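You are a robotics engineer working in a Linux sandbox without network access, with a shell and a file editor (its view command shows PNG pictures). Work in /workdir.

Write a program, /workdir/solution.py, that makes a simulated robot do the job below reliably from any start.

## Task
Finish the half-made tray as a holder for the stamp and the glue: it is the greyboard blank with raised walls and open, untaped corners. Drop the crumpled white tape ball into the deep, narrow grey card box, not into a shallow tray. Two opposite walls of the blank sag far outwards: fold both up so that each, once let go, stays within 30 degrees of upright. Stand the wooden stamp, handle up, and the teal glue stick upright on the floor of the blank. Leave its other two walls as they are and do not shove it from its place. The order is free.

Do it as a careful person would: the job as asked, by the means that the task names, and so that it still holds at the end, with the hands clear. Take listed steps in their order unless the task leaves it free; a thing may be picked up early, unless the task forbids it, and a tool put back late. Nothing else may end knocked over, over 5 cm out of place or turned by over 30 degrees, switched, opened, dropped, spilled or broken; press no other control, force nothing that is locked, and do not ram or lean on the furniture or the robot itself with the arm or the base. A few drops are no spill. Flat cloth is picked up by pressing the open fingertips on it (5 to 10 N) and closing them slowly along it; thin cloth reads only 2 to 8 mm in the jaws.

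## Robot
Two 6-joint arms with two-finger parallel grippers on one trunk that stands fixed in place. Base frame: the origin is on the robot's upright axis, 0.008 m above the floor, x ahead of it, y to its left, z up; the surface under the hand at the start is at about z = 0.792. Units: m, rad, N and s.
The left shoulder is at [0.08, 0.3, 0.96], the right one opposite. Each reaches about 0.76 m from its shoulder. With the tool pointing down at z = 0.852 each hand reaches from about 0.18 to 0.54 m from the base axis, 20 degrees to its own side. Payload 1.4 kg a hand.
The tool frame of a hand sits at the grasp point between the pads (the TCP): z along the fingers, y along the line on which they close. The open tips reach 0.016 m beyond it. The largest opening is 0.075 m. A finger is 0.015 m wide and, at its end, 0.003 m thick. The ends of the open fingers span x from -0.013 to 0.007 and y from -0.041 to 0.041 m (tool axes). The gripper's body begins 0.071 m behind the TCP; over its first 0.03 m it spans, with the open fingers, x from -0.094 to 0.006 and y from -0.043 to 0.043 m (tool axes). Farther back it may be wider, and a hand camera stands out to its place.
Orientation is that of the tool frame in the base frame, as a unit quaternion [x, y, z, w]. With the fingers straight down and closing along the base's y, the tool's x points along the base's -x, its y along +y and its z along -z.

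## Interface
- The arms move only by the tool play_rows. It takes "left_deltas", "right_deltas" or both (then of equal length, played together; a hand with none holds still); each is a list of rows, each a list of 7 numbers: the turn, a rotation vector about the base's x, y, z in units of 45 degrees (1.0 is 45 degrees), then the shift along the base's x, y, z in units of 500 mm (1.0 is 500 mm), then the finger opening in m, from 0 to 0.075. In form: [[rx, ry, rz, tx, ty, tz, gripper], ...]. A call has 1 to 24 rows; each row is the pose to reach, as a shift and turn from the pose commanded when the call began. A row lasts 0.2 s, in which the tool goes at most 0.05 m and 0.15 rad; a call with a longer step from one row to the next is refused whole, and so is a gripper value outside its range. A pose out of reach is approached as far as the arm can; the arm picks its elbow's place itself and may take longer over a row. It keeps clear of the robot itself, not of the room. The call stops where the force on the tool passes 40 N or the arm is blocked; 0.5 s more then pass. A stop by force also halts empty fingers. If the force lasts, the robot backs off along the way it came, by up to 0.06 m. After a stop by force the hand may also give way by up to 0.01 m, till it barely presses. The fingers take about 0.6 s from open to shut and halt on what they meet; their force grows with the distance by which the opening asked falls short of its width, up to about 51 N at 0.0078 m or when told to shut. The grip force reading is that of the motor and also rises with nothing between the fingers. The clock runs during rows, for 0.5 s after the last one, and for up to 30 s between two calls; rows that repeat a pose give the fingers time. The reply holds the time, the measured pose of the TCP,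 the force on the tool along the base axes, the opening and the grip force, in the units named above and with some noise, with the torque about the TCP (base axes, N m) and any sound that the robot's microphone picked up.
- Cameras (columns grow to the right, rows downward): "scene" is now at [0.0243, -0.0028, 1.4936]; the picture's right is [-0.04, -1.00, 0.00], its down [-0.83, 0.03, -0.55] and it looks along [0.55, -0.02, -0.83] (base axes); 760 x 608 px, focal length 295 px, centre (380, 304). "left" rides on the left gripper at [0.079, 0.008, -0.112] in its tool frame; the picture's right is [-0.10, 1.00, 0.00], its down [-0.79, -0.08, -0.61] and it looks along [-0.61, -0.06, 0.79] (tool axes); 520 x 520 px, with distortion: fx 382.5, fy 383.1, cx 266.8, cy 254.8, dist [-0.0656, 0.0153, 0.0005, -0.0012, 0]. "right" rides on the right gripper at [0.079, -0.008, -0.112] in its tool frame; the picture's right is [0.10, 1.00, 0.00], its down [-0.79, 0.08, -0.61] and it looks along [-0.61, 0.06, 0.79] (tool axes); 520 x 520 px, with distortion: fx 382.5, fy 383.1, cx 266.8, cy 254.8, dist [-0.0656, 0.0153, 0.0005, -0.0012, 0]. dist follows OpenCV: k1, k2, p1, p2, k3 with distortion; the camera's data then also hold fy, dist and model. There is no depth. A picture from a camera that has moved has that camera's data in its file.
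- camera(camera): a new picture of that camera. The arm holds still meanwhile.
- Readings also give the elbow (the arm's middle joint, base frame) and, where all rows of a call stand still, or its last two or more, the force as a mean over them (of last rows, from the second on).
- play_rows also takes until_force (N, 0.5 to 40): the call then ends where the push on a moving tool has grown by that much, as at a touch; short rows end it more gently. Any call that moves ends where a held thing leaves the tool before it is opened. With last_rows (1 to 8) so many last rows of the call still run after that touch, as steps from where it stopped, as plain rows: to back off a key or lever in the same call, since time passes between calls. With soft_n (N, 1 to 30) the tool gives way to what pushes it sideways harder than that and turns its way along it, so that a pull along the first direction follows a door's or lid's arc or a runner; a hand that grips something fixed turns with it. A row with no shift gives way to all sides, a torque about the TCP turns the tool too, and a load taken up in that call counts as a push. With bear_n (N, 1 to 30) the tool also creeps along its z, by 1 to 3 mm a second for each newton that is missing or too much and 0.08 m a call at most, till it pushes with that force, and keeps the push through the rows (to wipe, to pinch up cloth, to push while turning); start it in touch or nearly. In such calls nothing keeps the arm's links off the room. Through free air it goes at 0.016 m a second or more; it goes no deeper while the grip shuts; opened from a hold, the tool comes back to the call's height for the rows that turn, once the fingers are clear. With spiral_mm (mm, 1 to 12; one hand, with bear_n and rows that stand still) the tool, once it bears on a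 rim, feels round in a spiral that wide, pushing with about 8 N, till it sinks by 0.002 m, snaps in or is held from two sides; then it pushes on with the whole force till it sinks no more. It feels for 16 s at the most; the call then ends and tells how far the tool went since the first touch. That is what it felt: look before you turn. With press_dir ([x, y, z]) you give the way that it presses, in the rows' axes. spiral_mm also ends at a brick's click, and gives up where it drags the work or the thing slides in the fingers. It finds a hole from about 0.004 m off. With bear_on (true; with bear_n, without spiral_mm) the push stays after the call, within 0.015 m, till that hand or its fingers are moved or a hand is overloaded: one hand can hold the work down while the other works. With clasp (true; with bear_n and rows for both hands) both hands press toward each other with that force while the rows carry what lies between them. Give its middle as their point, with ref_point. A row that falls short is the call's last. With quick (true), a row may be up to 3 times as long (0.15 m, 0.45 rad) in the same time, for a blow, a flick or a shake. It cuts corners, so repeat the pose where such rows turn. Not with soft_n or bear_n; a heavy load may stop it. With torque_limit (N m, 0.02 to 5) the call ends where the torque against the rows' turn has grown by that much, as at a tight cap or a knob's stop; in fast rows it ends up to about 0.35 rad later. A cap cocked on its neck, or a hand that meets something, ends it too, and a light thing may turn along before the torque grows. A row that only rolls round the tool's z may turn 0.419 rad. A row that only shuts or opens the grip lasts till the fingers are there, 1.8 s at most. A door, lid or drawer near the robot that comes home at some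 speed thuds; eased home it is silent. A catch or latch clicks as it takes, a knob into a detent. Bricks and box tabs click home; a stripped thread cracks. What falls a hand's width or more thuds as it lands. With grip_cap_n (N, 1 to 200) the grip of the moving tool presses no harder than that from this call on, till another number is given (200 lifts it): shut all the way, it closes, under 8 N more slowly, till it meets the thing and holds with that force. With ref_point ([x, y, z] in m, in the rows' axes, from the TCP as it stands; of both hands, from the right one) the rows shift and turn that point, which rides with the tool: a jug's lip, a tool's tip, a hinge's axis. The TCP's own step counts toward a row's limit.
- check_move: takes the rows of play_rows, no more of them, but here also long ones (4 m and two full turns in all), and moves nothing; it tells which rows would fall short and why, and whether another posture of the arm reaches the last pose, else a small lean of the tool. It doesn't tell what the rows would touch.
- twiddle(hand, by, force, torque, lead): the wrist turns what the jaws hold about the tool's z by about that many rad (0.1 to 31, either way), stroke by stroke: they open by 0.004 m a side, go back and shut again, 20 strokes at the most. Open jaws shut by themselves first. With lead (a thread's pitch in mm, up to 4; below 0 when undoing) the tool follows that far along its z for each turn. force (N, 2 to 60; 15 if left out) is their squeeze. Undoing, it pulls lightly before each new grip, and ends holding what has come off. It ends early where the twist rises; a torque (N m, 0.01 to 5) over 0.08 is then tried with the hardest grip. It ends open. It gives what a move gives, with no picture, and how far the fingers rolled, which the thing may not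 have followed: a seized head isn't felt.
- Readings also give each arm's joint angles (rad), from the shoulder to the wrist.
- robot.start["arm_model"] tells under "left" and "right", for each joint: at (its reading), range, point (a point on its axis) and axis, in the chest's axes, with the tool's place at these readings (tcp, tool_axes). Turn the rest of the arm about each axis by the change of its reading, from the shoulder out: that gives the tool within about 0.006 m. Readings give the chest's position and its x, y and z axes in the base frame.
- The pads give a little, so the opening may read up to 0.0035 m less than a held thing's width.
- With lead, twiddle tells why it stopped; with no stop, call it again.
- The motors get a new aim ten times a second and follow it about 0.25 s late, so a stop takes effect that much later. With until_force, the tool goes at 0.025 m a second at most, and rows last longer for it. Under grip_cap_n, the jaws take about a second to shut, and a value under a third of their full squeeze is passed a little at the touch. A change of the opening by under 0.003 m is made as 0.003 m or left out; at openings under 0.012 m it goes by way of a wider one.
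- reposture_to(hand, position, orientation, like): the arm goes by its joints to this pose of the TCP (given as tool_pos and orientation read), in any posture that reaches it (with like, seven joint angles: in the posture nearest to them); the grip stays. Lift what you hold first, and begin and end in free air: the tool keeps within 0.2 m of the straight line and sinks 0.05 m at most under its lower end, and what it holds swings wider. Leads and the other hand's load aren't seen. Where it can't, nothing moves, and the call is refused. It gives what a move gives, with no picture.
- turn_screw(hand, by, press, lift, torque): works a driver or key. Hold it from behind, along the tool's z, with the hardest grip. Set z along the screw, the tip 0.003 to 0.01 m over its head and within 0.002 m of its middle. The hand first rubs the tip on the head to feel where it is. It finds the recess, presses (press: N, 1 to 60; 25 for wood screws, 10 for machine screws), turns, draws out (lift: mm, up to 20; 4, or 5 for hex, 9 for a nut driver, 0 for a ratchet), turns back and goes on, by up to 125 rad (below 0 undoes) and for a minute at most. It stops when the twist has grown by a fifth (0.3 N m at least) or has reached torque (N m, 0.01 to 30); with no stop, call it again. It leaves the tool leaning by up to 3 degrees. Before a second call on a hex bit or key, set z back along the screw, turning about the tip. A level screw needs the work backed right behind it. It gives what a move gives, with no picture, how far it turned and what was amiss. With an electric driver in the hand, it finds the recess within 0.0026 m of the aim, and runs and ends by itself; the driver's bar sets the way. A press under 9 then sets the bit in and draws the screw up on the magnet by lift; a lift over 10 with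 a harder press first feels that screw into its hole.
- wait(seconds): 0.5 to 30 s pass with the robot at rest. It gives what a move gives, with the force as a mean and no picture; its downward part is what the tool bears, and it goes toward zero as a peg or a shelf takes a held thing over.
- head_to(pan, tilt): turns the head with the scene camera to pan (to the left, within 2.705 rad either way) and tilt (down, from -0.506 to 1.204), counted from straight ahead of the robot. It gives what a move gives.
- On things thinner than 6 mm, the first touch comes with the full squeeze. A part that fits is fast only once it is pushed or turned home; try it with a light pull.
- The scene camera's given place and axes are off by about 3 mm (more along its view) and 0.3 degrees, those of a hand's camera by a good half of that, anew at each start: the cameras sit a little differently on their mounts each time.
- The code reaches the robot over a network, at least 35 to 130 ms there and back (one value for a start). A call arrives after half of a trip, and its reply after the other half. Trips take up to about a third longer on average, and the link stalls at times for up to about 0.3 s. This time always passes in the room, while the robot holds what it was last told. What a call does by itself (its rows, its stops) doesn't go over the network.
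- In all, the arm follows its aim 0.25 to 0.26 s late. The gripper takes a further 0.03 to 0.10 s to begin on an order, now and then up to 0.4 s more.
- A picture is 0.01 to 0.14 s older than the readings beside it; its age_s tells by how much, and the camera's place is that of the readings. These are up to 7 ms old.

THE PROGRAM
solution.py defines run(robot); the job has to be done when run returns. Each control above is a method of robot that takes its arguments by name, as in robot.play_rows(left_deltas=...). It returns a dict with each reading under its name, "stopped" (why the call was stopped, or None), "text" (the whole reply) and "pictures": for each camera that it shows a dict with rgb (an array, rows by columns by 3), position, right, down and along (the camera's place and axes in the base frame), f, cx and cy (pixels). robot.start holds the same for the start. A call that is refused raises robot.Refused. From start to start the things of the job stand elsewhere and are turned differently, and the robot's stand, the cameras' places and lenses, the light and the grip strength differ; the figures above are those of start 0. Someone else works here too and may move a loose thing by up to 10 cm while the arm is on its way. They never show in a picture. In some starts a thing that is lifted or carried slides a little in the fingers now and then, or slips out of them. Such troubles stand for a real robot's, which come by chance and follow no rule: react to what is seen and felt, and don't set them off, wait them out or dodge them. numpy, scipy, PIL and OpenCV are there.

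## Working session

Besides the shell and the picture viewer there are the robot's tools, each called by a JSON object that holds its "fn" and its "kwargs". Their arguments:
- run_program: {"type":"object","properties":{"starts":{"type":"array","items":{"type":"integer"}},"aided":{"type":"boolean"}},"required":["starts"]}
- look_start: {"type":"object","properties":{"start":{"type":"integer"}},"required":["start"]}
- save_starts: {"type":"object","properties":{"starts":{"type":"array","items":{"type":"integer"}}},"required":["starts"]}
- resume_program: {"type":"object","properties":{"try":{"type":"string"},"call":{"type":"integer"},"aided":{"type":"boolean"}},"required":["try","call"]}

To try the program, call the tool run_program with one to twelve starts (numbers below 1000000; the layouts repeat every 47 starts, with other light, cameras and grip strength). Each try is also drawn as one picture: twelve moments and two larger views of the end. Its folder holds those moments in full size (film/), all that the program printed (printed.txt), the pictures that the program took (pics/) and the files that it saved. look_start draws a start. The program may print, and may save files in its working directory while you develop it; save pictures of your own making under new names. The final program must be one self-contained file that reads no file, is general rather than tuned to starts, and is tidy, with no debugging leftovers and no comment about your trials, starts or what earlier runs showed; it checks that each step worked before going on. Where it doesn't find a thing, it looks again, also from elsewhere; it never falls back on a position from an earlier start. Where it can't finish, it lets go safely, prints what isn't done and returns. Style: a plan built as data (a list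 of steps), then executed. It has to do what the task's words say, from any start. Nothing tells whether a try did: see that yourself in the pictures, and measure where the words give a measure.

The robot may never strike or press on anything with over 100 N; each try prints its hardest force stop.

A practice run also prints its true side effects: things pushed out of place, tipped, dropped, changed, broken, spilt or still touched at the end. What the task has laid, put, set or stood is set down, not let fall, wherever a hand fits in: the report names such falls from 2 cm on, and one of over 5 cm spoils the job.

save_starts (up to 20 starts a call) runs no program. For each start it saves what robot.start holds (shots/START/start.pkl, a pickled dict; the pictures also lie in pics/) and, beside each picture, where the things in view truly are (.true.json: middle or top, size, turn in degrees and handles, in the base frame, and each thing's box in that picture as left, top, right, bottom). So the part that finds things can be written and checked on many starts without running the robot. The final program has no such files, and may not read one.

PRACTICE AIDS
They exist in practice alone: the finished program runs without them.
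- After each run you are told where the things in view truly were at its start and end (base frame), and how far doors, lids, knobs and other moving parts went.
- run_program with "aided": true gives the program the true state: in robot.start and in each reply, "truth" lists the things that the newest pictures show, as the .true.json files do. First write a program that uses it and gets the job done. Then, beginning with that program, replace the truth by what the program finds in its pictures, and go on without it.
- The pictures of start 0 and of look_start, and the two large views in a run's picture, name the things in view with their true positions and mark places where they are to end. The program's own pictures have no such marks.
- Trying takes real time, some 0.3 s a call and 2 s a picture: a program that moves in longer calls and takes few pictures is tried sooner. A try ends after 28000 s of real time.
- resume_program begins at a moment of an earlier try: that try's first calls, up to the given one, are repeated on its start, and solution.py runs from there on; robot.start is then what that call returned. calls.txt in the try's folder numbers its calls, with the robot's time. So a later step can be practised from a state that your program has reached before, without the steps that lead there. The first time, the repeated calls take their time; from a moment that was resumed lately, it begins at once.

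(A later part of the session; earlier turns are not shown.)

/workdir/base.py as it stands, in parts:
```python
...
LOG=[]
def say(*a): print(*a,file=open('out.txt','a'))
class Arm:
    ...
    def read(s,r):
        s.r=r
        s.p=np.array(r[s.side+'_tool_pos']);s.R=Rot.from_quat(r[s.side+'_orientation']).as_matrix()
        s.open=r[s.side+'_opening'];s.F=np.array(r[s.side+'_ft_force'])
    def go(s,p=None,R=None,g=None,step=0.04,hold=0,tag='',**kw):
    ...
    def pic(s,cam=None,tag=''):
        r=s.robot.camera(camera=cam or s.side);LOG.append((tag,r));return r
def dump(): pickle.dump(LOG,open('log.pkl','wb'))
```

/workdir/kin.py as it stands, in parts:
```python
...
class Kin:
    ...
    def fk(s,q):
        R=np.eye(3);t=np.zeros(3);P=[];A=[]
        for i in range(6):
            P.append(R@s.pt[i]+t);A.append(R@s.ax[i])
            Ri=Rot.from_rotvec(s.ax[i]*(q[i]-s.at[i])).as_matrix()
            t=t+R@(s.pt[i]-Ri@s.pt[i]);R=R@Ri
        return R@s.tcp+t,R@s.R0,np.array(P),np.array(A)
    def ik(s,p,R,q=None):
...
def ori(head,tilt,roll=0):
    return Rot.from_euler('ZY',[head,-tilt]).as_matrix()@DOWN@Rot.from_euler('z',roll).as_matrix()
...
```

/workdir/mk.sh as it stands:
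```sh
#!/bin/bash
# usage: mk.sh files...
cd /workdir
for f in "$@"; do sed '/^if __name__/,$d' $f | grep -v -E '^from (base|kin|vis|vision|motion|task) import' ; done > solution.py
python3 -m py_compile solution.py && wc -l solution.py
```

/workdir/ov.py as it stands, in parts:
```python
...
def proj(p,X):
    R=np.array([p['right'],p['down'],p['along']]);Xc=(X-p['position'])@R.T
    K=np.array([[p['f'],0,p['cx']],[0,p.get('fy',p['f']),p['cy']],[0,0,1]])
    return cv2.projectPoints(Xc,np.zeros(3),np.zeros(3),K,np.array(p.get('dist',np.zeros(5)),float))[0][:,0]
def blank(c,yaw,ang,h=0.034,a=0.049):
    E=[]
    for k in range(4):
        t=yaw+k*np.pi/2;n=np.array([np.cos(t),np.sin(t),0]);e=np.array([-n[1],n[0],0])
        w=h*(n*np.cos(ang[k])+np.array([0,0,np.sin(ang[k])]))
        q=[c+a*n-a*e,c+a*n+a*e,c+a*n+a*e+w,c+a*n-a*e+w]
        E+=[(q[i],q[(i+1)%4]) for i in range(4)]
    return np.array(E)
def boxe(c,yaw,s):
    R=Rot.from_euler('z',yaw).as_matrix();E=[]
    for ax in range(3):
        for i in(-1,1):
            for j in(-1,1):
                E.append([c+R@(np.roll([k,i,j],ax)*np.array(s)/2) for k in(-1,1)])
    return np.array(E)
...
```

{"fn": "run_program", "kwargs": {"starts": [0], "aided": true}}

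```text
start 0: the program ran to its end; ended at 76 s after 91 calls; force stops 0; side effects: none; picture: runs/008_start0/film.png
truly, at the start (base frame, m): crumpled tape ball middle [0.567, -0.045, 0.815], turned -86.0 degrees; deep card box middle [0.6, 0.114, 0.822], turned 71.0 degrees; blank wall middle [0.568, -0.107, 0.803], turned to 39.2 degrees (shut 0.0, open 90.0); blank wall middle [0.563, 0.018, 0.803], turned to 39.2 degrees (shut 0.0, open 90.0); lot stamp middle [0.708, -0.087, 0.829], turned -135.0 degrees; greyboard blank middle [0.566, -0.045, 0.792], turned -88.0 degrees; glue stick middle [0.566, 0.239, 0.84], turned -166.0 degrees; cream card strip middle [0.493, 0.383, 0.792], turned -86.0 degrees; cream card strip middle [0.482, 0.407, 0.793], turned -86.0 degrees; cream card strip middle [0.551, 0.435, 0.792], turned -86.0 degrees; white card strip middle [0.507, 0.48, 0.793], turned -86.0 degrees; white card strip middle [0.388, 0.511, 0.792], turned -86.0 degrees; blank wall middle [0.511, -0.047, 0.809], turned to 73.1 degrees (shut 0.0, open 90.0); tape roll middle [0.655, -0.453, 0.864], turned to -0.0 degrees (shut 0.0, open 360.0); grey card tray middle [0.42, 0.588, 0.81], turned -178.0 degrees; tape dispenser middle [0.657, -0.484, 0.839], turned -86.0 degrees
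truly, at the end (base frame, m): crumpled tape ball middle [0.532, -0.297, 0.814], turned -88.0 degrees; deep card box middle [0.6, 0.115, 0.822], turned 72.0 degrees; blank wall middle [0.562, -0.116, 0.802], turned to 33.3 degrees (shut 0.0, open 90.0); blank wall middle [0.569, 0.011, 0.803], turned to 37.7 degrees (shut 0.0, open 90.0); lot stamp middle [0.708, -0.087, 0.829], turned -135.0 degrees; greyboard blank middle [0.566, -0.052, 0.792], turned -93.0 degrees; glue stick middle [0.566, 0.239, 0.84], turned -166.0 degrees; cream card strip middle [0.493, 0.383, 0.792], turned -86.0 degrees; cream card strip middle [0.482, 0.407, 0.793], turned -86.0 degrees; cream card strip middle [0.551, 0.435, 0.792], turned -86.0 degrees; white card strip middle [0.507, 0.48, 0.793], turned -86.0 degrees; white card strip middle [0.388, 0.511, 0.792], turned -86.0 degrees; blank wall middle [0.511, -0.049, 0.809], turned to 73.2 degrees (shut 0.0, open 90.0); blank wall middle [0.62, -0.055, 0.809], turned to 73.3 degrees (shut 0.0, open 90.0); grey card tray middle [0.42, 0.588, 0.81], turned -178.0 degrees; tape roll middle [0.655, -0.453, 0.864], turned to -0.0 degrees (shut 0.0, open 360.0)
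truly, parts that move: blank wall turns from 0 (shut) to 90 (open) degrees: 39.2 at the start, 37.8 to 39.2 on the way, 37.8 at the end; blank wall turns from 0 (shut) to 90 (open) degrees: 39.2 at the start, 37.8 to 39.2 on the way, 37.9 at the end; blank wall turns from 0 (shut) to 90 (open) degrees: 73.1 at the start, 73.1 to 73.2 on the way, 73.2 at the end; tape roll turns from 0 (shut) to 360 (open) degrees: -0 at the start, -0 to -0 on the way, -0 at the end; blank wall turns from 0 (shut) to 90 (open) degrees: 73.1 at the start, 73.1 to 73.2 on the way, 73.2 at the end; blank wall turns from 0 (shut) to 90 (open) degrees: 0 at the start, 0 to 0 on the way, 0 at the end; blank wall turns from 0 (shut) to 90 (open) degrees: 37.8 at the start, 37.5 to 37.8 on the way, 37.5 at the end; blank wall turns from 0 (shut) to 90 (open) degrees: 73.2 at the start, 73.2 to 73.2 on the way, 73.2 at the end
```

```bash
cd /workdir; grep -v '^r ' runs/008_start0/out.txt | cut -c1-150 | sed 's/deg \[[^]]*\]//' | uniq | head -52
cat > sheet.py <<'E'
import pickle,cv2,numpy as np,sys
def sheet(ims,cols=4,sc=1,out='pics/m.png'):
    ims=[cv2.resize(np.ascontiguousarray(i),None,fx=sc,fy=sc,interpolation=cv2.INTER_AREA if sc<1 else cv2.INTER_CUBIC) for i in ims]
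    h,w=ims[0].shape[:2];ims=[cv2.resize(i,(w,h)) for i in ims]
    while len(ims)%cols:ims.append(ims[0]*0)
    cv2.imwrite(out,np.vstack([np.hstack(ims[i:i+cols]) for i in range(0,len(ims),cols)]))
if __name__=='__main__':
    L=pickle.load(open(sys.argv[1]+'/log.pkl','rb'))
    ims=[p['rgb'][::-1,::-1,::-1] for t,r in L[1:] for c,p in r.get('pictures',{}).items() if c!='scene']
    sheet(ims,5,0.62)
E
python3 sheet.py runs/008_start0
```

```text
 right t 1.0 cmd [ 0.3971 -0.3029  0.9445] err mm [-0.7 -1.2 -5.1]  F [-3.6  1.1 -2.6] open 0.075 0.1 None
 right t 3.2 cmd [ 0.566 -0.045  0.902] err mm [-1.2 -0.1  8. ]  F [-13.2  -6.4  -4.3] open 0.075 0.0 None
 right t 4.8 cmd [ 0.566 -0.045  0.817] err mm [-2.   0.7  1.7]  F [10.4  5.4  0.1] open 0.075 0.0 None
 right t 5.6 cmd [ 0.568  -0.0457  0.8153] err mm [-2.8  0.7  3.1]  F [-12.7  -6.1   0. ] open 0.075 0.0 None
 right t 8.3 cmd [ 0.568  -0.0457  0.8153] err mm [0.2 0.8 6. ]  F [6.4 4.5 2.3] open 0.0449 4.9 None
 right t 9.4 cmd [ 0.566 -0.045  0.912] err mm [-0.9 -2.7 -9.3]  F [-3.5 -1.2 -3.3] open 0.0418 5.5 None
 right t 11.4 cmd [ 0.5248 -0.2966  0.912 ] err mm [ 1.5 -0.8 -6.8]  F [3.8 0.5 1. ] open 0.0418 5.9 None
 right t 12.6 cmd [ 0.5248 -0.2966  0.827 ] err mm [ 2.  -1.1  4.3]  F [ 0.1 -1.2  3.4] open 0.0418 5.9 None
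 right t 13.9 cmd [ 0.5248 -0.2966  0.827 ] err mm [ 2.3 -1.6  4.5]  F [-0.5  0.3  2.1] open 0.0748 0.1 None
 right t 14.9 cmd [ 0.5248 -0.2966  0.907 ] err mm [ 1.2 -1.1 -5.4]  F [ 0.9  0.3 -2.4] open 0.0748 0.0 None
 right t 16.4 cmd [ 0.5695 -0.1449  0.872 ] err mm [-2.7 -1.7  5.5]  F [-11.1  -4.   -0.8] open 0.0538 0.0 None
 right t 17.6 cmd [ 0.5715 -0.1456  0.8123] err mm [ 2.  -0.9  7.7]  F [-3.2 -0.6  2.6] open 0.0357 0.1 None
 right t 18.5 cmd [ 0.5675 -0.1441  0.8063] err mm [ 2.  -1.1  5.1]  F [-4.1 -1.8  0.9] open 0.0208 0.2 None
 right t 19.3 cmd [ 0.5675 -0.1438  0.8089] err mm [ 2.1 -1.5  2.9]  F [ 0.2 -0.9  0.1] open 0.0118 0.0 None
 right t 20.0 cmd [ 0.5674 -0.1435  0.8111] err mm [ 0.9 -1.6  0.6]  F [-2.4 -1.6  0.1] open 0.0 0.0 None
      blank ([0.566, -0.045, 0.792], -88.0, 0) [([0.568, -0.094], 37.8), ([0.564, 0.004], 37.8), ([0.517, -0.047], 73.2), ([0.615, -0.043], 73.2)]
 right t 21.0 cmd [ 0.5667 -0.1235  0.8111] err mm [-0.3 -1.   4.2]  F [-8.4 -4.5  1.1] open 0.0 0.1 None
 right t 21.8 cmd [ 0.5691 -0.1239  0.8098] err mm [-0.6 -0.1  4. ]  F [-7.2 -1.8  0.1] open 0.0 0.0 None
      blank ([0.566, -0.044, 0.792], -87.0, 0) [([0.568, -0.093], 37.5), ([0.564, 0.005], 38.0), ([0.517, -0.046], 73.2), ([0.615, -0.041], 73.2)]
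 right t 22.6 cmd [ 0.5687 -0.1139  0.8118] err mm [ 2.1 -2.7  3.7]  F [-10.5  -4.5   0.4] open 0.0 0.0 None
 right t 23.3 cmd [ 0.5663 -0.1123  0.8123] err mm [ 3.7 -2.1  3.8]  F [1.9 0.  1.5] open 0.0 0.0 None
      blank ([0.566, -0.035, 0.792], -87.0, 0) [([0.569, -0.084], 39.5), ([0.564, 0.014], 38.2), ([0.517, -0.038], 73.3), ([0.615, -0.032], 73.3)]
 right t 24.1 cmd [ 0.566  -0.1023  0.8163] err mm [-0.1 -2.2  2.3]  F [-0.6 -0.2 -0.3] open 0.0 0.1 None
 right t 24.9 cmd [ 0.5682 -0.1028  0.8177] err mm [ 0.3 -1.2  4. ]  F [-6.3 -2.9  0.2] open 0.0 0.2 None
      blank ([0.565, -0.026, 0.792], -89.0, 0) [([0.566, -0.075], 40.2), ([0.564, 0.023], 38.2), ([0.614, -0.025], 73.3), ([0.516, -0.027], 73.3)]
 right t 25.7 cmd [ 0.5679 -0.0948  0.8197] err mm [ 0.6 -1.3  4.5]  F [-8.5 -4.2 -0.4] open 0.0 0.0 None
 right t 26.4 cmd [ 0.5672 -0.0956  0.8175] err mm [ 1.4 -0.6  6.7]  F [-2.4 -1.5  1.6] open 0.0 0.1 None
 right t 27.2 cmd [ 0.5664 -0.0964  0.8153] err mm [2.3 0.3 8.1]  F [ 0.4 -0.4  1. ] open 0.0 0.1 None
      blank ([0.565, -0.018, 0.792], -88.0, 0) [([0.567, -0.067], 38.7), ([0.564, 0.031], 38.2), ([0.614, -0.017], 73.4), ([0.516, -0.02], 73.4)]
 right t 28.2 cmd [ 0.5672 -0.1194  0.8153] err mm [-1.2  1.8 -5.7]  F [ 6.8  3.7 -0.7] open 0.0 0.1 None
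 right t 28.9 cmd [ 0.5699 -0.1217  0.8277] err mm [ -4.4   0.  -12.8]  F [ 0.4  1.4 -2.8] open 0.0 0.0 None
 right t 29.7 cmd [ 0.573 -0.12   0.834] err mm [-2.7  0.3 -9.5]  F [-1.4  0.  -2.2] open 0.0 0.1 None
      blank ([0.565, -0.017, 0.792], -89.0, 0) [([0.566, -0.066], 37.7), ([0.564, 0.032], 39.0), ([0.614, -0.016], 73.4), ([0.516, -0.018], 73.4)]
 right t 30.7 cmd [ 0.5719 -0.09    0.834 ] err mm [1.1 0.2 3.9]  F [-10.   -4.9  -0.5] open 0.0 0.1 None
 right t 31.5 cmd [ 0.5665 -0.0902  0.8181] err mm [ 3.1 -0.9  4.3]  F [4.6 2.2 1.7] open 0.0 0.0 None
 right t 32.2 cmd [ 0.5645 -0.0891  0.8177] err mm [ 3.9 -2.7  1.8]  F [4.3 0.6 0.5] open 0.0 0.1 None
      blank ([0.565, -0.015, 0.801], -90.0, 11) [([0.565, -0.064], 25.7), ([0.565, 0.033], 39.3), ([0.614, -0.016], 73.4), ([0.516, -0.015], 73.4)]
 right t 33.2 cmd [ 0.5655 -0.119   0.8177] err mm [-1.7 -0.1 -7.2]  F [ 7.3  2.9 -0.2] open 0.0 0.1 None
 right t 34.0 cmd [ 0.5703 -0.1199  0.8292] err mm [ -4.7  -0.  -10.3]  F [-0.4  0.  -2.1] open 0.0 0.1 None
 right t 34.7 cmd [ 0.5734 -0.1199  0.8323] err mm [-2.3  0.  -5.1]  F [-3.3  0.4  0.3] open 0.0 0.1 None
      blank ([0.566, -0.017, 0.792], -93.0, 0) [([0.563, -0.066], 36.9), ([0.569, 0.032], 37.6), ([0.615, -0.02], 73.2), ([0.517, -0.014], 73.2)]
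 right t 35.7 cmd [ 0.572  -0.08    0.8323] err mm [ 2.  -0.   6.7]  F [-1.  -0.7 -1.3] open 0.0 0.1 None
 right t 36.5 cmd [ 0.5652 -0.0799  0.8153] err mm [ 2.1 -2.4  1.4]  F [6.2 2.2 1.9] open 0.0 0.0 None
 right t 37.2 cmd [ 0.5651 -0.0776  0.8206] err mm [ 1.3 -2.6 -2. ]  F [-2.5 -1.7 -0.8] open 0.0 0.1 None
      blank ([0.565, -0.016, 0.792], -94.0, 0) [([0.562, -0.065], 22.2), ([0.569, 0.033], 37.9), ([0.614, -0.02], 73.2), ([0.516, -0.013], 73.2)]
 right t 38.2 cmd [ 0.5665 -0.1176  0.8206] err mm [ 1.8  2.2 -5. ]  F [10.9  5.2 -0.8] open 0.0 0.1 None
 right t 39.0 cmd [ 0.5668 -0.1222  0.827 ] err mm [ 2.6  4.  -4.6]  F [ 8.7  4.3 -0.7] open 0.0 0.0 None
      blank ([0.566, -0.052, 0.792], -93.0, 0) [([0.563, -0.101], 32.1), ([0.568, -0.003], 37.6), ([0.615, -0.055], 73.3), ([0.517, -0.049], 73.2)]
 right t 40.1 cmd [ 0.5668 -0.1222  0.907 ] err mm [ -1.6  -0.5 -10.2]  F [-6.8 -2.4 -4. ] open 0.0 0.0 None
      blank ([0.566, -0.052, 0.792], -93.0, 0) [([0.563, -0.101], 33.3), ([0.568, -0.003], 37.7), ([0.517, -0.05], 73.2), ([0.615, -0.055], 73.3)]
```

View /workdir/pics/m.png

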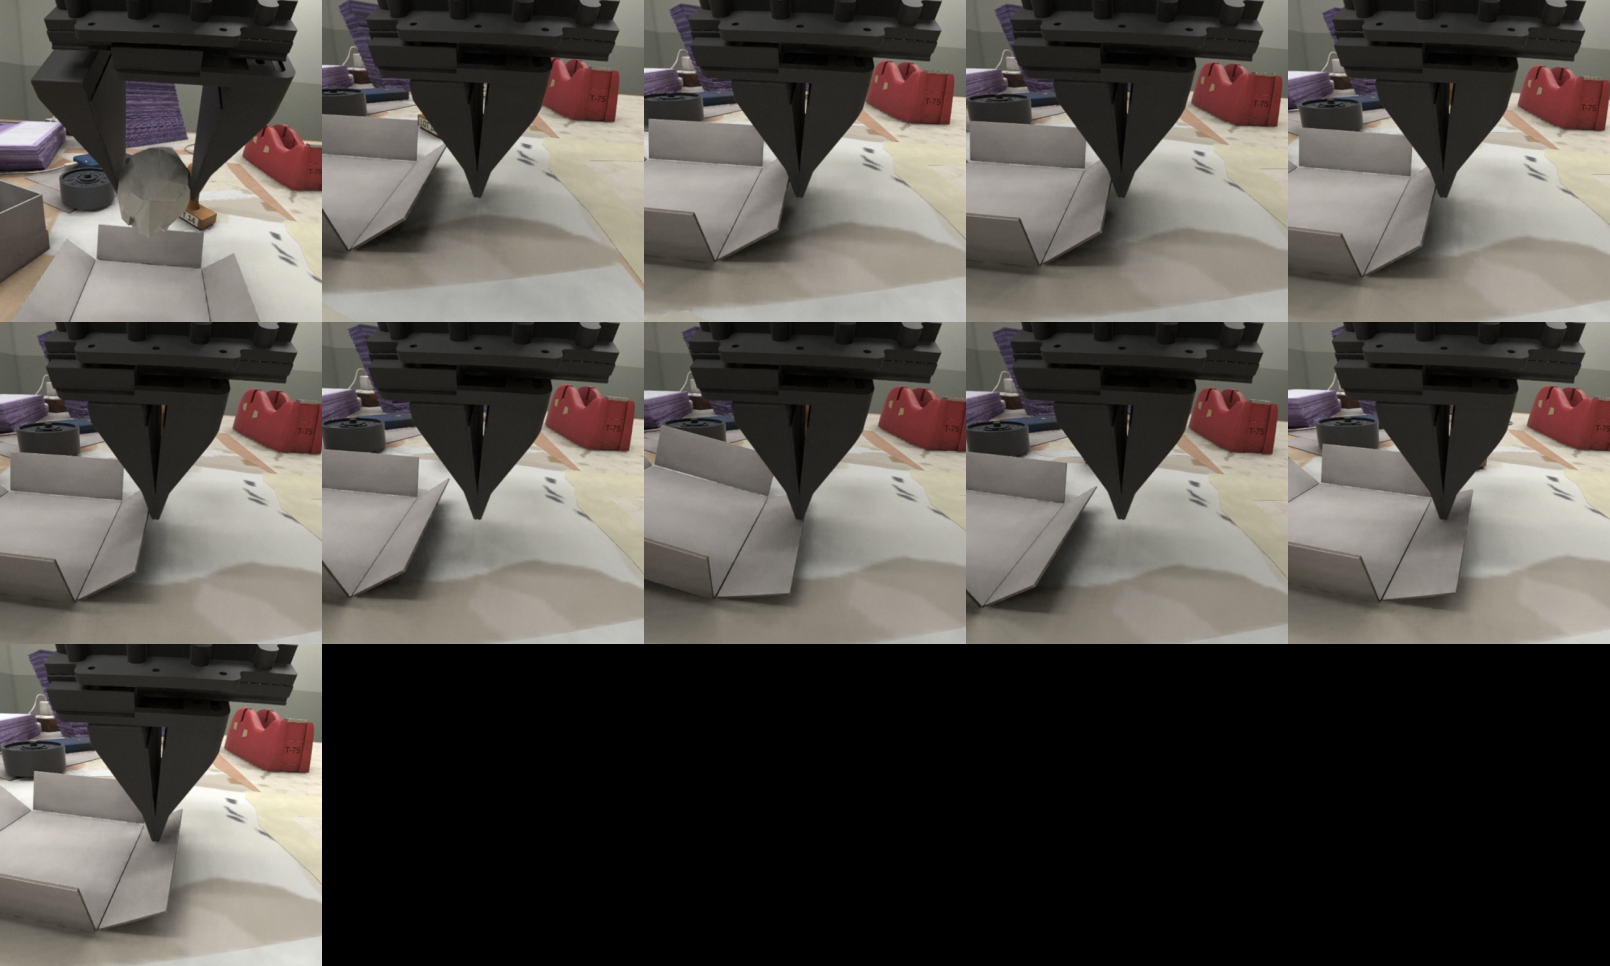

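```bash
cd /workdir; cat > an1.py <<'E'
from base import *
L=pickle.load(open('runs/008_start0/log.pkl','rb'))
st=L[0][1];K=Kin(st['arm_model']['right'],np.array(st['chest position']))
qp=None;qc=K.at
for t,r in L[1:]:
    if 'cmd' not in r:continue
    _,p,R=r['cmd'];q=np.array(r['right_joint angles'])[[0,1,3,4,5,6]]
    qm,_=K.ik(np.array(r['right_tool_pos']),Rot.from_quat(r['right_orientation']).as_matrix(),q)
    qn,e=K.ik(p,R,q)
    if t=='r':print('dcmd',(1000*(qn-qc)).round().astype(int),'moved',(1000*(qm-qp)).round().astype(int),'err',(1000*(qm-qn)).round().astype(int),'|',(1000*np.abs(qm-q).max()).round())
    qc=qn;qp=qm
E
python3 an1.py
```

```text
dcmd [-153 -435  705 -377 -119 -468] moved [-155 -427  676 -359 -121 -469] err [ -2  22 -18  10   0   2] | 2.0
dcmd [ -1  25 -48  42 -12  54] moved [  1   1 -21  26  -9  48] err [ 0 -1  8 -6  3 -4] | 2.0
dcmd [ -7  16 -36  32   2 -11] moved [ -4   8 -38  32   2  -4] err [  3 -10   6  -6   3   3] | 2.0
dcmd [ 3  3  9 -4  8 -7] moved [  1   4   2  -1   2 -10] err [ 1 -9 -1 -3 -4  1] | 2.0
dcmd [ -77 -156  -35   57 -232  149] moved [ -71 -139  -25   58 -218  142] err [ 7  8  8 -2 10 -7] | 3.0
dcmd [-11  13  16 -31 -12  15] moved [-11  -2   7 -26 -13  14] err [ 7 -7  0  4  8 -7] | 1.0
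dcmd [ 11   1 -17  16  13  10] moved [ 6  0 -1  5  7 14] err [ 2 -8 16 -7  1 -3] | 2.0
dcmd [ -9  -5  16 -20 -17  -3] moved [ -6  -1   1 -14 -15  -2] err [ 5 -3  1 -1  3 -2] | 4.0
dcmd [247 -27  20 150 432 192] moved [237 -17  24 141 421 185] err [ -5   6   5 -10  -8 -10] | 2.0
dcmd [-16 -40  62 -45  -2  25] moved [ -6 -34  56 -37   2  25] err [  6  13  -1  -2  -3 -10] | 2.0
dcmd [ -6 -11  30 -27  -7 -10] moved [-11  -7  21 -20  -5  -4] err [ 1 17 -9  5 -2 -3] | 2.0
dcmd [14  2  1  5  9 -5] moved [9 0 2 1 9 0] err [-4 15 -8  1 -2  2] | 2.0
dcmd [ -55   80    0 -175 -241 -285] moved [ -49   59   13 -166 -235 -283] err [ 2 -5  6 11  4  5] | 3.0
dcmd [-13  30 -62  35 -22 -28] moved [-12  29 -57  11 -23 -24] err [  2  -7  11 -13   3   8] | 1.0
dcmd [  0 -13  18 -20 -12   0] moved [ -2   1  -3   2 -16  -8] err [  0   7 -10   9  -1   0] | 2.0
dcmd [ -2  28 -26  10 -22  -4] moved [  0  15 -10  -1 -14  -2] err [ 2 -5  7 -2  8  2] | 1.0
dcmd [  40 -200  170  -40  147  309] moved [  36 -184  161  -37  138  299] err [-3 10 -3  1 -1 -8] | 1.0
dcmd [  9  30 -13 -23 -18 -18] moved [  4   7   1 -23 -17  -7] err [ -7 -13  11   1   0   3] | 1.0
dcmd [17 -3 -7 22 30 16] moved [18  0 -2 14 23 10] err [ -6 -11  15  -7  -7  -4] | 4.0
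dcmd [  5  17 -42  40  19   8] moved [  8  18 -48  41  20   1] err [ -3 -10   9  -6  -6 -11] | 1.0
dcmd [-117  -67   87  -93  -15 -138] moved [-110  -44   63  -67   -5 -122] err [  4  13 -15  20   4   5] | 2.0
dcmd [-15  34 -14 -12  -3 -24] moved [-18  12   5 -26  -6 -23] err [ 0 -9  3  6  1  7] | 3.0
dcmd [ -1  17 -19  12  -3  -4] moved [  2  18 -14   7   2  -3] err [ 3 -9  9  1  6  8] | 2.0
dcmd [ -5  20 -31  22   1   9] moved [ -3  19 -30  14  -4  -1] err [  5 -10  10  -7   1  -1] | 2.0
dcmd [  40   72  183 -260 -177  -45] moved [  37   73  168 -242 -167  -36] err [ 2 -9 -6 11 11  8] | 2.0
dcmd [ -7 -31  89 -77 -21 -12] moved [ -6  -4  89 -75 -29 -14] err [ 3 19 -5 13  3  6] | 1.0
dcmd [ -4   4 -19  16   9 -11] moved [-2  0 -5  6  7 -9] err [ 5 14  9  2  1  8] | 2.0
dcmd [11 -3 -3  2  5 -6] moved [ 4 -2 -6 -1 -1 -9] err [-2 15  7 -1 -5  5] | 2.0
dcmd [ -79   77 -206  111   58  160] moved [ -73   54 -204  105   57  150] err [ 3 -9  8 -7 -6 -5] | 2.0
dcmd [ -8  46 -88  68 -49  10] moved [ -6  39 -79  64 -35   6] err [  5 -15  17 -10   9  -9] | 2.0
dcmd [ -6  15 -11   1  -2   8] moved [ -8  17 -14   6  -6  13] err [  4 -13  14  -6   4  -3] | 1.0
dcmd [  8  -8  14 -17   4   6] moved [ 4 -1  1 -1  0  1] err [-1 -6  1 10  0 -7] | 1.0
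dcmd [ -53 -261  165   14  -17 -302] moved [ -52 -248  165   -8  -16 -288] err [  0   6   1 -12   1   6] | 2.0
dcmd [ 17  48 -50  19  47  10] moved [ 11  26 -38  23  40   0] err [ -6 -15  13  -7  -5  -5] | 1.0
dcmd [  5   2 -19  20   7 -12] moved [  6   7 -21  19   4  -7] err [ -6 -10  11  -8  -8   0] | 2.0
dcmd [ -3 -17  42 -39  -3   4] moved [ -1  -2  24 -26   0   1] err [-4  5 -7  5 -5 -3] | 2.0
dcmd [  43  300 -508  470   39  265] moved [  44  287 -492  458   41  264] err [-3 -8  8 -6 -4 -4] | 2.0
dcmd [-17 -44  34   7  -3  14] moved [ -8 -15   9  14  -1   9] err [  6  21 -17   1  -2  -9] | 2.0
dcmd [ -5   6 -15  10  -7 -12] moved [-6 -1 -3  7  1 -2] err [ 5 14 -4 -2  6  1] | 2.0
dcmd [ -3 -14  30 -18 -18 -10] moved [ -7 -16  28 -10 -21  -7] err [ 1 12 -7  6  4  5] | 4.0
```

```bash
cd /workdir; cat > ov2.py <<'E'
from ov import *
from sheet import sheet
ims=[]
for s in (1,2,3,5,6):
  L=pickle.load(open(f'runs/007_start{s}/log.pkl','rb'))
  T={t['name']:t for t in L[0][1]['truth']}
  P=[p for t,r in L[1:] for c,p in r.get('pictures',{}).items() if c!='scene' and t!='g']
  for p in [P[i] for i in (1,3,4,6,8)]:
    im=p['rgb'][:,:,::-1].copy()
    b=T['greyboard blank'];E=list(blank(np.array(b['centre'])+[0,0,.001],np.radians(b['yaw']),np.radians([39.2,73.1,39.2,73.1])))
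    for n in('deep card box','lot stamp','glue stick'):E+=list(boxe(np.array(T[n]['centre']),np.radians(T[n]['yaw']),T[n]['size']))
    for e in E:
        q=proj(p,np.linspace(e[0],e[1],5))
        if np.abs(q).max()<1000:cv2.polylines(im,[(q*16).astype(np.int32)],False,(0,0,255),1,cv2.LINE_AA,4)
    ims.append(im[::-1,::-1][170:])
sheet(ims,5,0.77)
E
python3 ov2.py
```

```text
(no output)
```

View /workdir/pics/m.png

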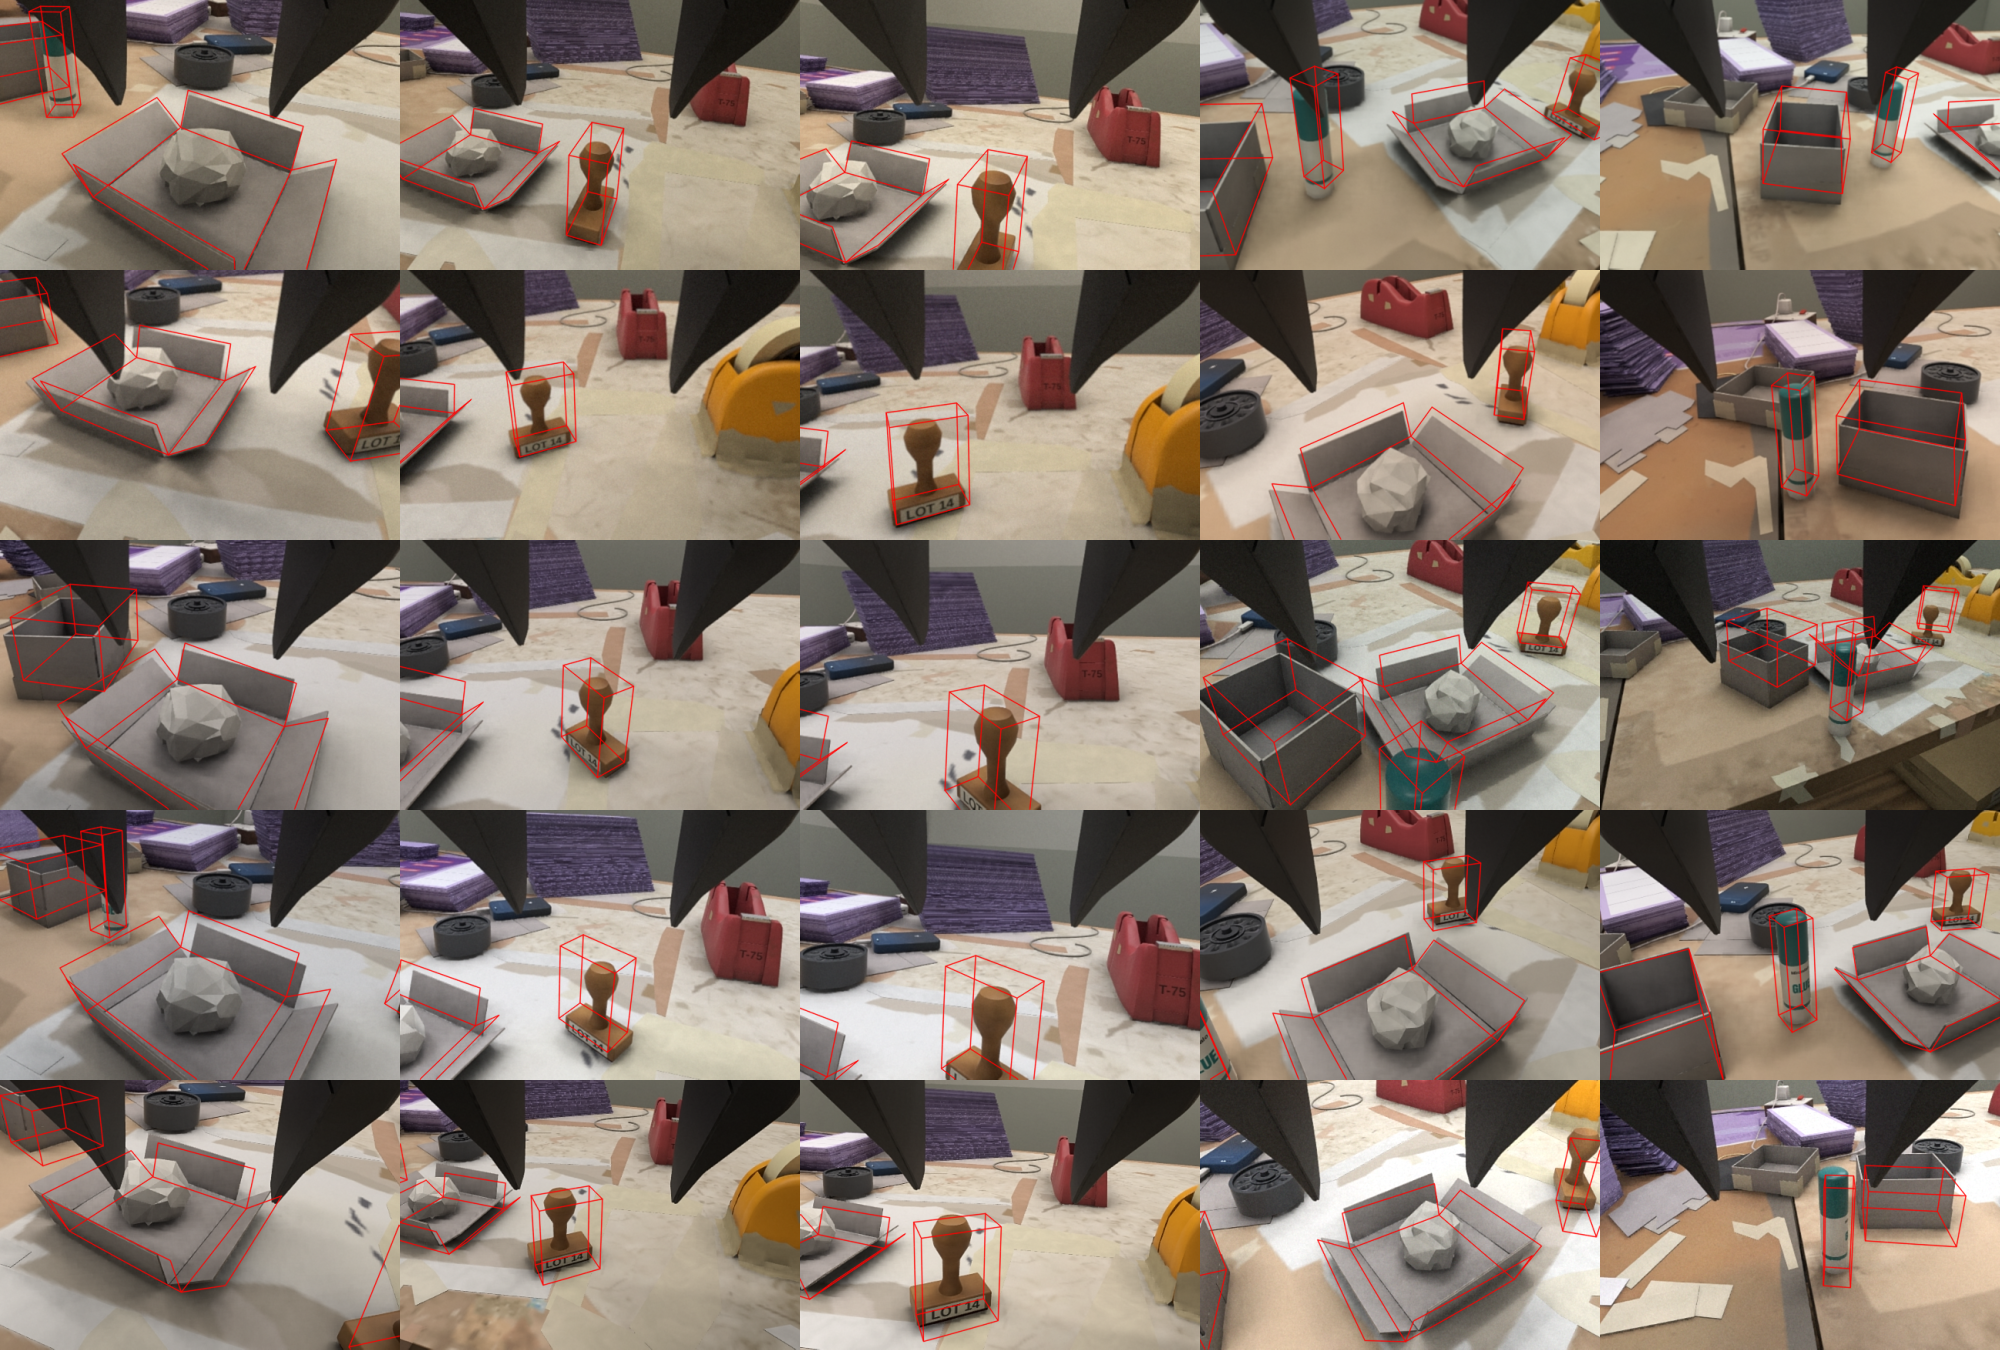

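```bash
cd /workdir; cat >> base.py <<'E'
LAG=np.array([4,12,10,7,6,6])*1e-3
def playq(A,qs,g=None,tag='',**kw):
    gs=np.broadcast_to(A.g if g is None else g,len(qs))
    for i in range(0,len(qs),24):
        rows=[]
        for q,gg in zip(qs[i:i+24],gs[i:i+24]):
            p,R=A.K.fk(q)[:2]
            rows.append(list(Rot.from_matrix(R@A.cR.T).as_rotvec()/(np.pi/4))+list((p-A.cp)/0.5)+[float(gg)])
        r=A.robot.play_rows(**{A.side+'_deltas':rows},**kw)
        A.cp,A.cR,A.g=p,R,gg;A.read(r);LOG.append((tag,r))
        ex=[k for k in r if 'reach' in k]
        if ex or r['stopped']:say('!!',[r[k] for k in ex],r['stopped'])
    return r
def qnow(A): return A.K.ik(A.p,A.R,np.array(A.r[A.side+'_joint angles'])[[0,1,3,4,5,6]])[0]
def ff(q0,qs):
    qs=np.array(qs);d=np.diff(np.vstack([q0,qs]),axis=0)
    return qs+LAG*np.clip(d/0.002,-1,1)
def line(A,p,R,step=0.03):
    q0=qnow(A);q1,e=A.K.ik(p,R,q0)
    assert e<1e-3,(p,e)
    n=int(max(1,np.ceil(np.linalg.norm(p-A.p)/step),np.ceil(np.abs(q1-q0).max()/step/3)))
    return q0,np.linspace(q0,q1,n+1)[1:]
E
cat > exp4.py <<'E'
from base import *
def state(r):
    T={t['name']:t for t in r['truth']};b=T.get('greyboard blank')
    say('      blank',b and (b['centre'],b['yaw'],b['tilt']),[(t['pivot'][1],t['now']) for t in r['truth'] if t['name']=='blank wall' and t['now']>5])
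def run(robot):
    LOG.append(('start',robot.start))
    T={t['name']:t for t in robot.start['truth']}
    Z=np.array([0,0,1.])
    b=np.array(T['greyboard blank']['centre']);yaw=np.radians(T['greyboard blank']['yaw']+90)
    ex=np.array([np.cos(yaw),np.sin(yaw),0]);ey=np.cross(Z,ex)
    A=Arm(robot,'right')
    A.go(A.cp+[0,0,0.06])
    def fine(p,R,g=None,n=2,step=0.03):
        q0,qs=line(A,p,R,step);playq(A,ff(q0,qs),g);o=[(1000*(A.p-p)).round(1),(1000*(qnow(A)-qs[-1])*np.sign(qs[-1]-q0)).round()]
        for i in range(n):
            if np.linalg.norm(A.p-p)<0.0015:break
            playq(A,ff(qnow(A),qs[-1:]));o.append((1000*(A.p-p)).round(1))
        say('ff',*o)
    rng=np.random.default_rng(0)
    p0=np.array([0.57,-0.2,0.95])
    for i in range(24):
        p=p0+rng.uniform(-.03,.03,3);Rr=Rot.from_rotvec(rng.uniform(-.1,.1,3)).as_matrix()@ori(0.2,0.7)
        if i%2==0: fine(p,Rr,step=0.03 if i<12 else 0.008)
        else:
            q0,qs=line(A,p,Rr);amp=np.linspace(2.4,0,9)*(-1.)**np.arange(9)
            if i>12:amp=np.repeat(amp*0.7,2)
            playq(A,np.vstack([qs,qs[-1]+amp[:,None]*LAG*np.array([1,1,-1,1,1,1])]))
            say('dither',(1000*(A.p-p)).round(1),(1000*(qnow(A)-qs[-1])).round())
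    R=ori(yaw,np.radians(30))
    fine(b+0.11*Z,ori(yaw,np.radians(35)))
    fine(b+0.025*Z,R)
    A.go(g=0,hold=2,grip_cap_n=9)
    fine(b+0.12*Z,ori(yaw,np.radians(35)),n=0)
    fine(b+0.12*Z-0.28*ey-0.07*ex,R,n=0);fine(b+0.03*Z-0.28*ey-0.07*ex,R,n=0);A.go(g=0.075,hold=2);A.go(A.cp+0.08*Z)
    def pose(roll,half,up=0):
        # roll>0: wrist leans inward (+ey); tip point 5 mm above the crease
        Rr=Rot.from_rotvec(-ex*np.radians(roll)).as_matrix()
        R=ori(yaw,np.radians(40))
        return b-0.049*ey+0.001*Z+Rr@((0.005+up)*Z-half*ey-R@[0.007,0,0.016]),Rr@R
    for top in (0,15,30):
        fine(*pose(-20,0.012,0.05),g=0.035);A.pic()
        fine(*pose(-20,0.012),step=0.01);state(A.pic())
        q0=qnow(A);qs=[A.K.ik(*pose(-20,h),q0)[0] for h in np.linspace(.012,0,7)[1:]]
        playq(A,ff(q0,qs),np.linspace(0.035,0.0,7)[1:]);say(A.open,A.r['right_finger_force'],A.F);state(A.pic())
        q0=qnow(A);qs=[A.K.ik(*pose(r,0),q0)[0] for r in np.linspace(-20,top,11)[1:]];say(qs[-1])
        playq(A,ff(q0,qs));say(top,A.open,A.r['right_finger_force'],A.F,A.p-pose(top,0)[0]);state(A.pic())
        q0=qnow(A);qs=[A.K.ik(*pose(top,h),q0)[0] for h in np.linspace(0,.01,5)[1:]]
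        playq(A,ff(q0,qs),np.linspace(0.0,0.035,5)[1:]);state(A.pic())
        fine(*pose(top,0.01,0.05),n=0);state(A.r)
        state(robot.wait(seconds=5));state(robot.wait(seconds=20))
    state(robot.wait(seconds=30));state(robot.wait(seconds=30))
    dump()
E
./mk.sh kin.py base.py exp4.py
```

```text
130 solution.py
```

{"fn": "run_program", "kwargs": {"starts": [0], "aided": true}}

```text
start 0: the program ran to its end; ended at 281 s after 104 calls; force stops 0; side effects: blank was pushed out of place; picture: runs/009_start0/film.png
truly, at the start (base frame, m): crumpled tape ball middle [0.567, -0.045, 0.815], turned -86.0 degrees; deep card box middle [0.6, 0.114, 0.822], turned 71.0 degrees; blank wall middle [0.568, -0.107, 0.803], turned to 39.2 degrees (shut 0.0, open 90.0); blank wall middle [0.563, 0.018, 0.803], turned to 39.2 degrees (shut 0.0, open 90.0); lot stamp middle [0.708, -0.087, 0.829], turned -135.0 degrees; greyboard blank middle [0.566, -0.045, 0.792], turned -88.0 degrees; glue stick middle [0.566, 0.239, 0.84], turned -166.0 degrees; cream card strip middle [0.493, 0.383, 0.792], turned -86.0 degrees; cream card strip middle [0.482, 0.407, 0.793], turned -86.0 degrees; cream card strip middle [0.551, 0.435, 0.792], turned -86.0 degrees; white card strip middle [0.507, 0.48, 0.793], turned -86.0 degrees; white card strip middle [0.388, 0.511, 0.792], turned -86.0 degrees; blank wall middle [0.511, -0.047, 0.809], turned to 73.1 degrees (shut 0.0, open 90.0); tape roll middle [0.655, -0.453, 0.864], turned to -0.0 degrees (shut 0.0, open 360.0); grey card tray middle [0.42, 0.588, 0.81], turned -178.0 degrees; tape dispenser middle [0.657, -0.484, 0.839], turned -86.0 degrees
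truly, at the end (base frame, m): deep card box middle [0.603, 0.128, 0.822], turned 81.0 degrees; blank wall middle [0.58, -0.052, 0.809], turned to 70.0 degrees (shut 0.0, open 90.0); blank wall middle [0.591, 0.066, 0.803], turned to 39.5 degrees (shut 0.0, open 90.0); lot stamp middle [0.708, -0.087, 0.829], turned -135.0 degrees; greyboard blank middle [0.585, 0.003, 0.792], turned -96.0 degrees; glue stick middle [0.566, 0.239, 0.84], turned -166.0 degrees; blank wall middle [0.531, 0.009, 0.809], turned to 73.1 degrees (shut 0.0, open 90.0); blank wall middle [0.64, -0.002, 0.809], turned to 73.2 degrees (shut 0.0, open 90.0); cream card strip middle [0.493, 0.383, 0.792], turned -86.0 degrees; cream card strip middle [0.482, 0.407, 0.793], turned -86.0 degrees; black tape spool middle [0.73, 0.057, 0.812], turned -66.0 degrees; cream card strip middle [0.551, 0.435, 0.792], turned -86.0 degrees; white card strip middle [0.507, 0.48, 0.793], turned -86.0 degrees; white card strip middle [0.388, 0.511, 0.792], turned -86.0 degrees; blank wall middle [0.725, 0.11, 0.792], turned to 0.0 degrees (shut 0.0, open 90.0); spoilt blank middle [0.793, 0.082, 0.792], turned -23.0 degrees
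truly, parts that move: blank wall turns from 0 (shut) to 90 (open) degrees: 39.2 at the start, 38.8 to 39.2 on the way, 38.8 at the end; blank wall turns from 0 (shut) to 90 (open) degrees: 39.2 at the start, 38.8 to 39.2 on the way, 38.8 at the end; blank wall turns from 0 (shut) to 90 (open) degrees: 73.1 at the start, 73.1 to 73.2 on the way, 73.2 at the end; tape roll turns from 0 (shut) to 360 (open) degrees: -0 at the start, -0 to -0 on the way, -0 at the end; blank wall turns from 0 (shut) to 90 (open) degrees: 73.1 at the start, 73.1 to 73.2 on the way, 73.2 at the end; blank wall turns from 0 (shut) to 90 (open) degrees: 0 at the start, 0 to 0 on the way, 0 at the end; blank wall turns from 0 (shut) to 90 (open) degrees: 40.1 at the start, 40.1 to 40.3 on the way, 40.3 at the end; blank wall turns from 0 (shut) to 90 (open) degrees: 38.7 at the start, 38.7 to 38.7 on the way, 38.7 at the end
```

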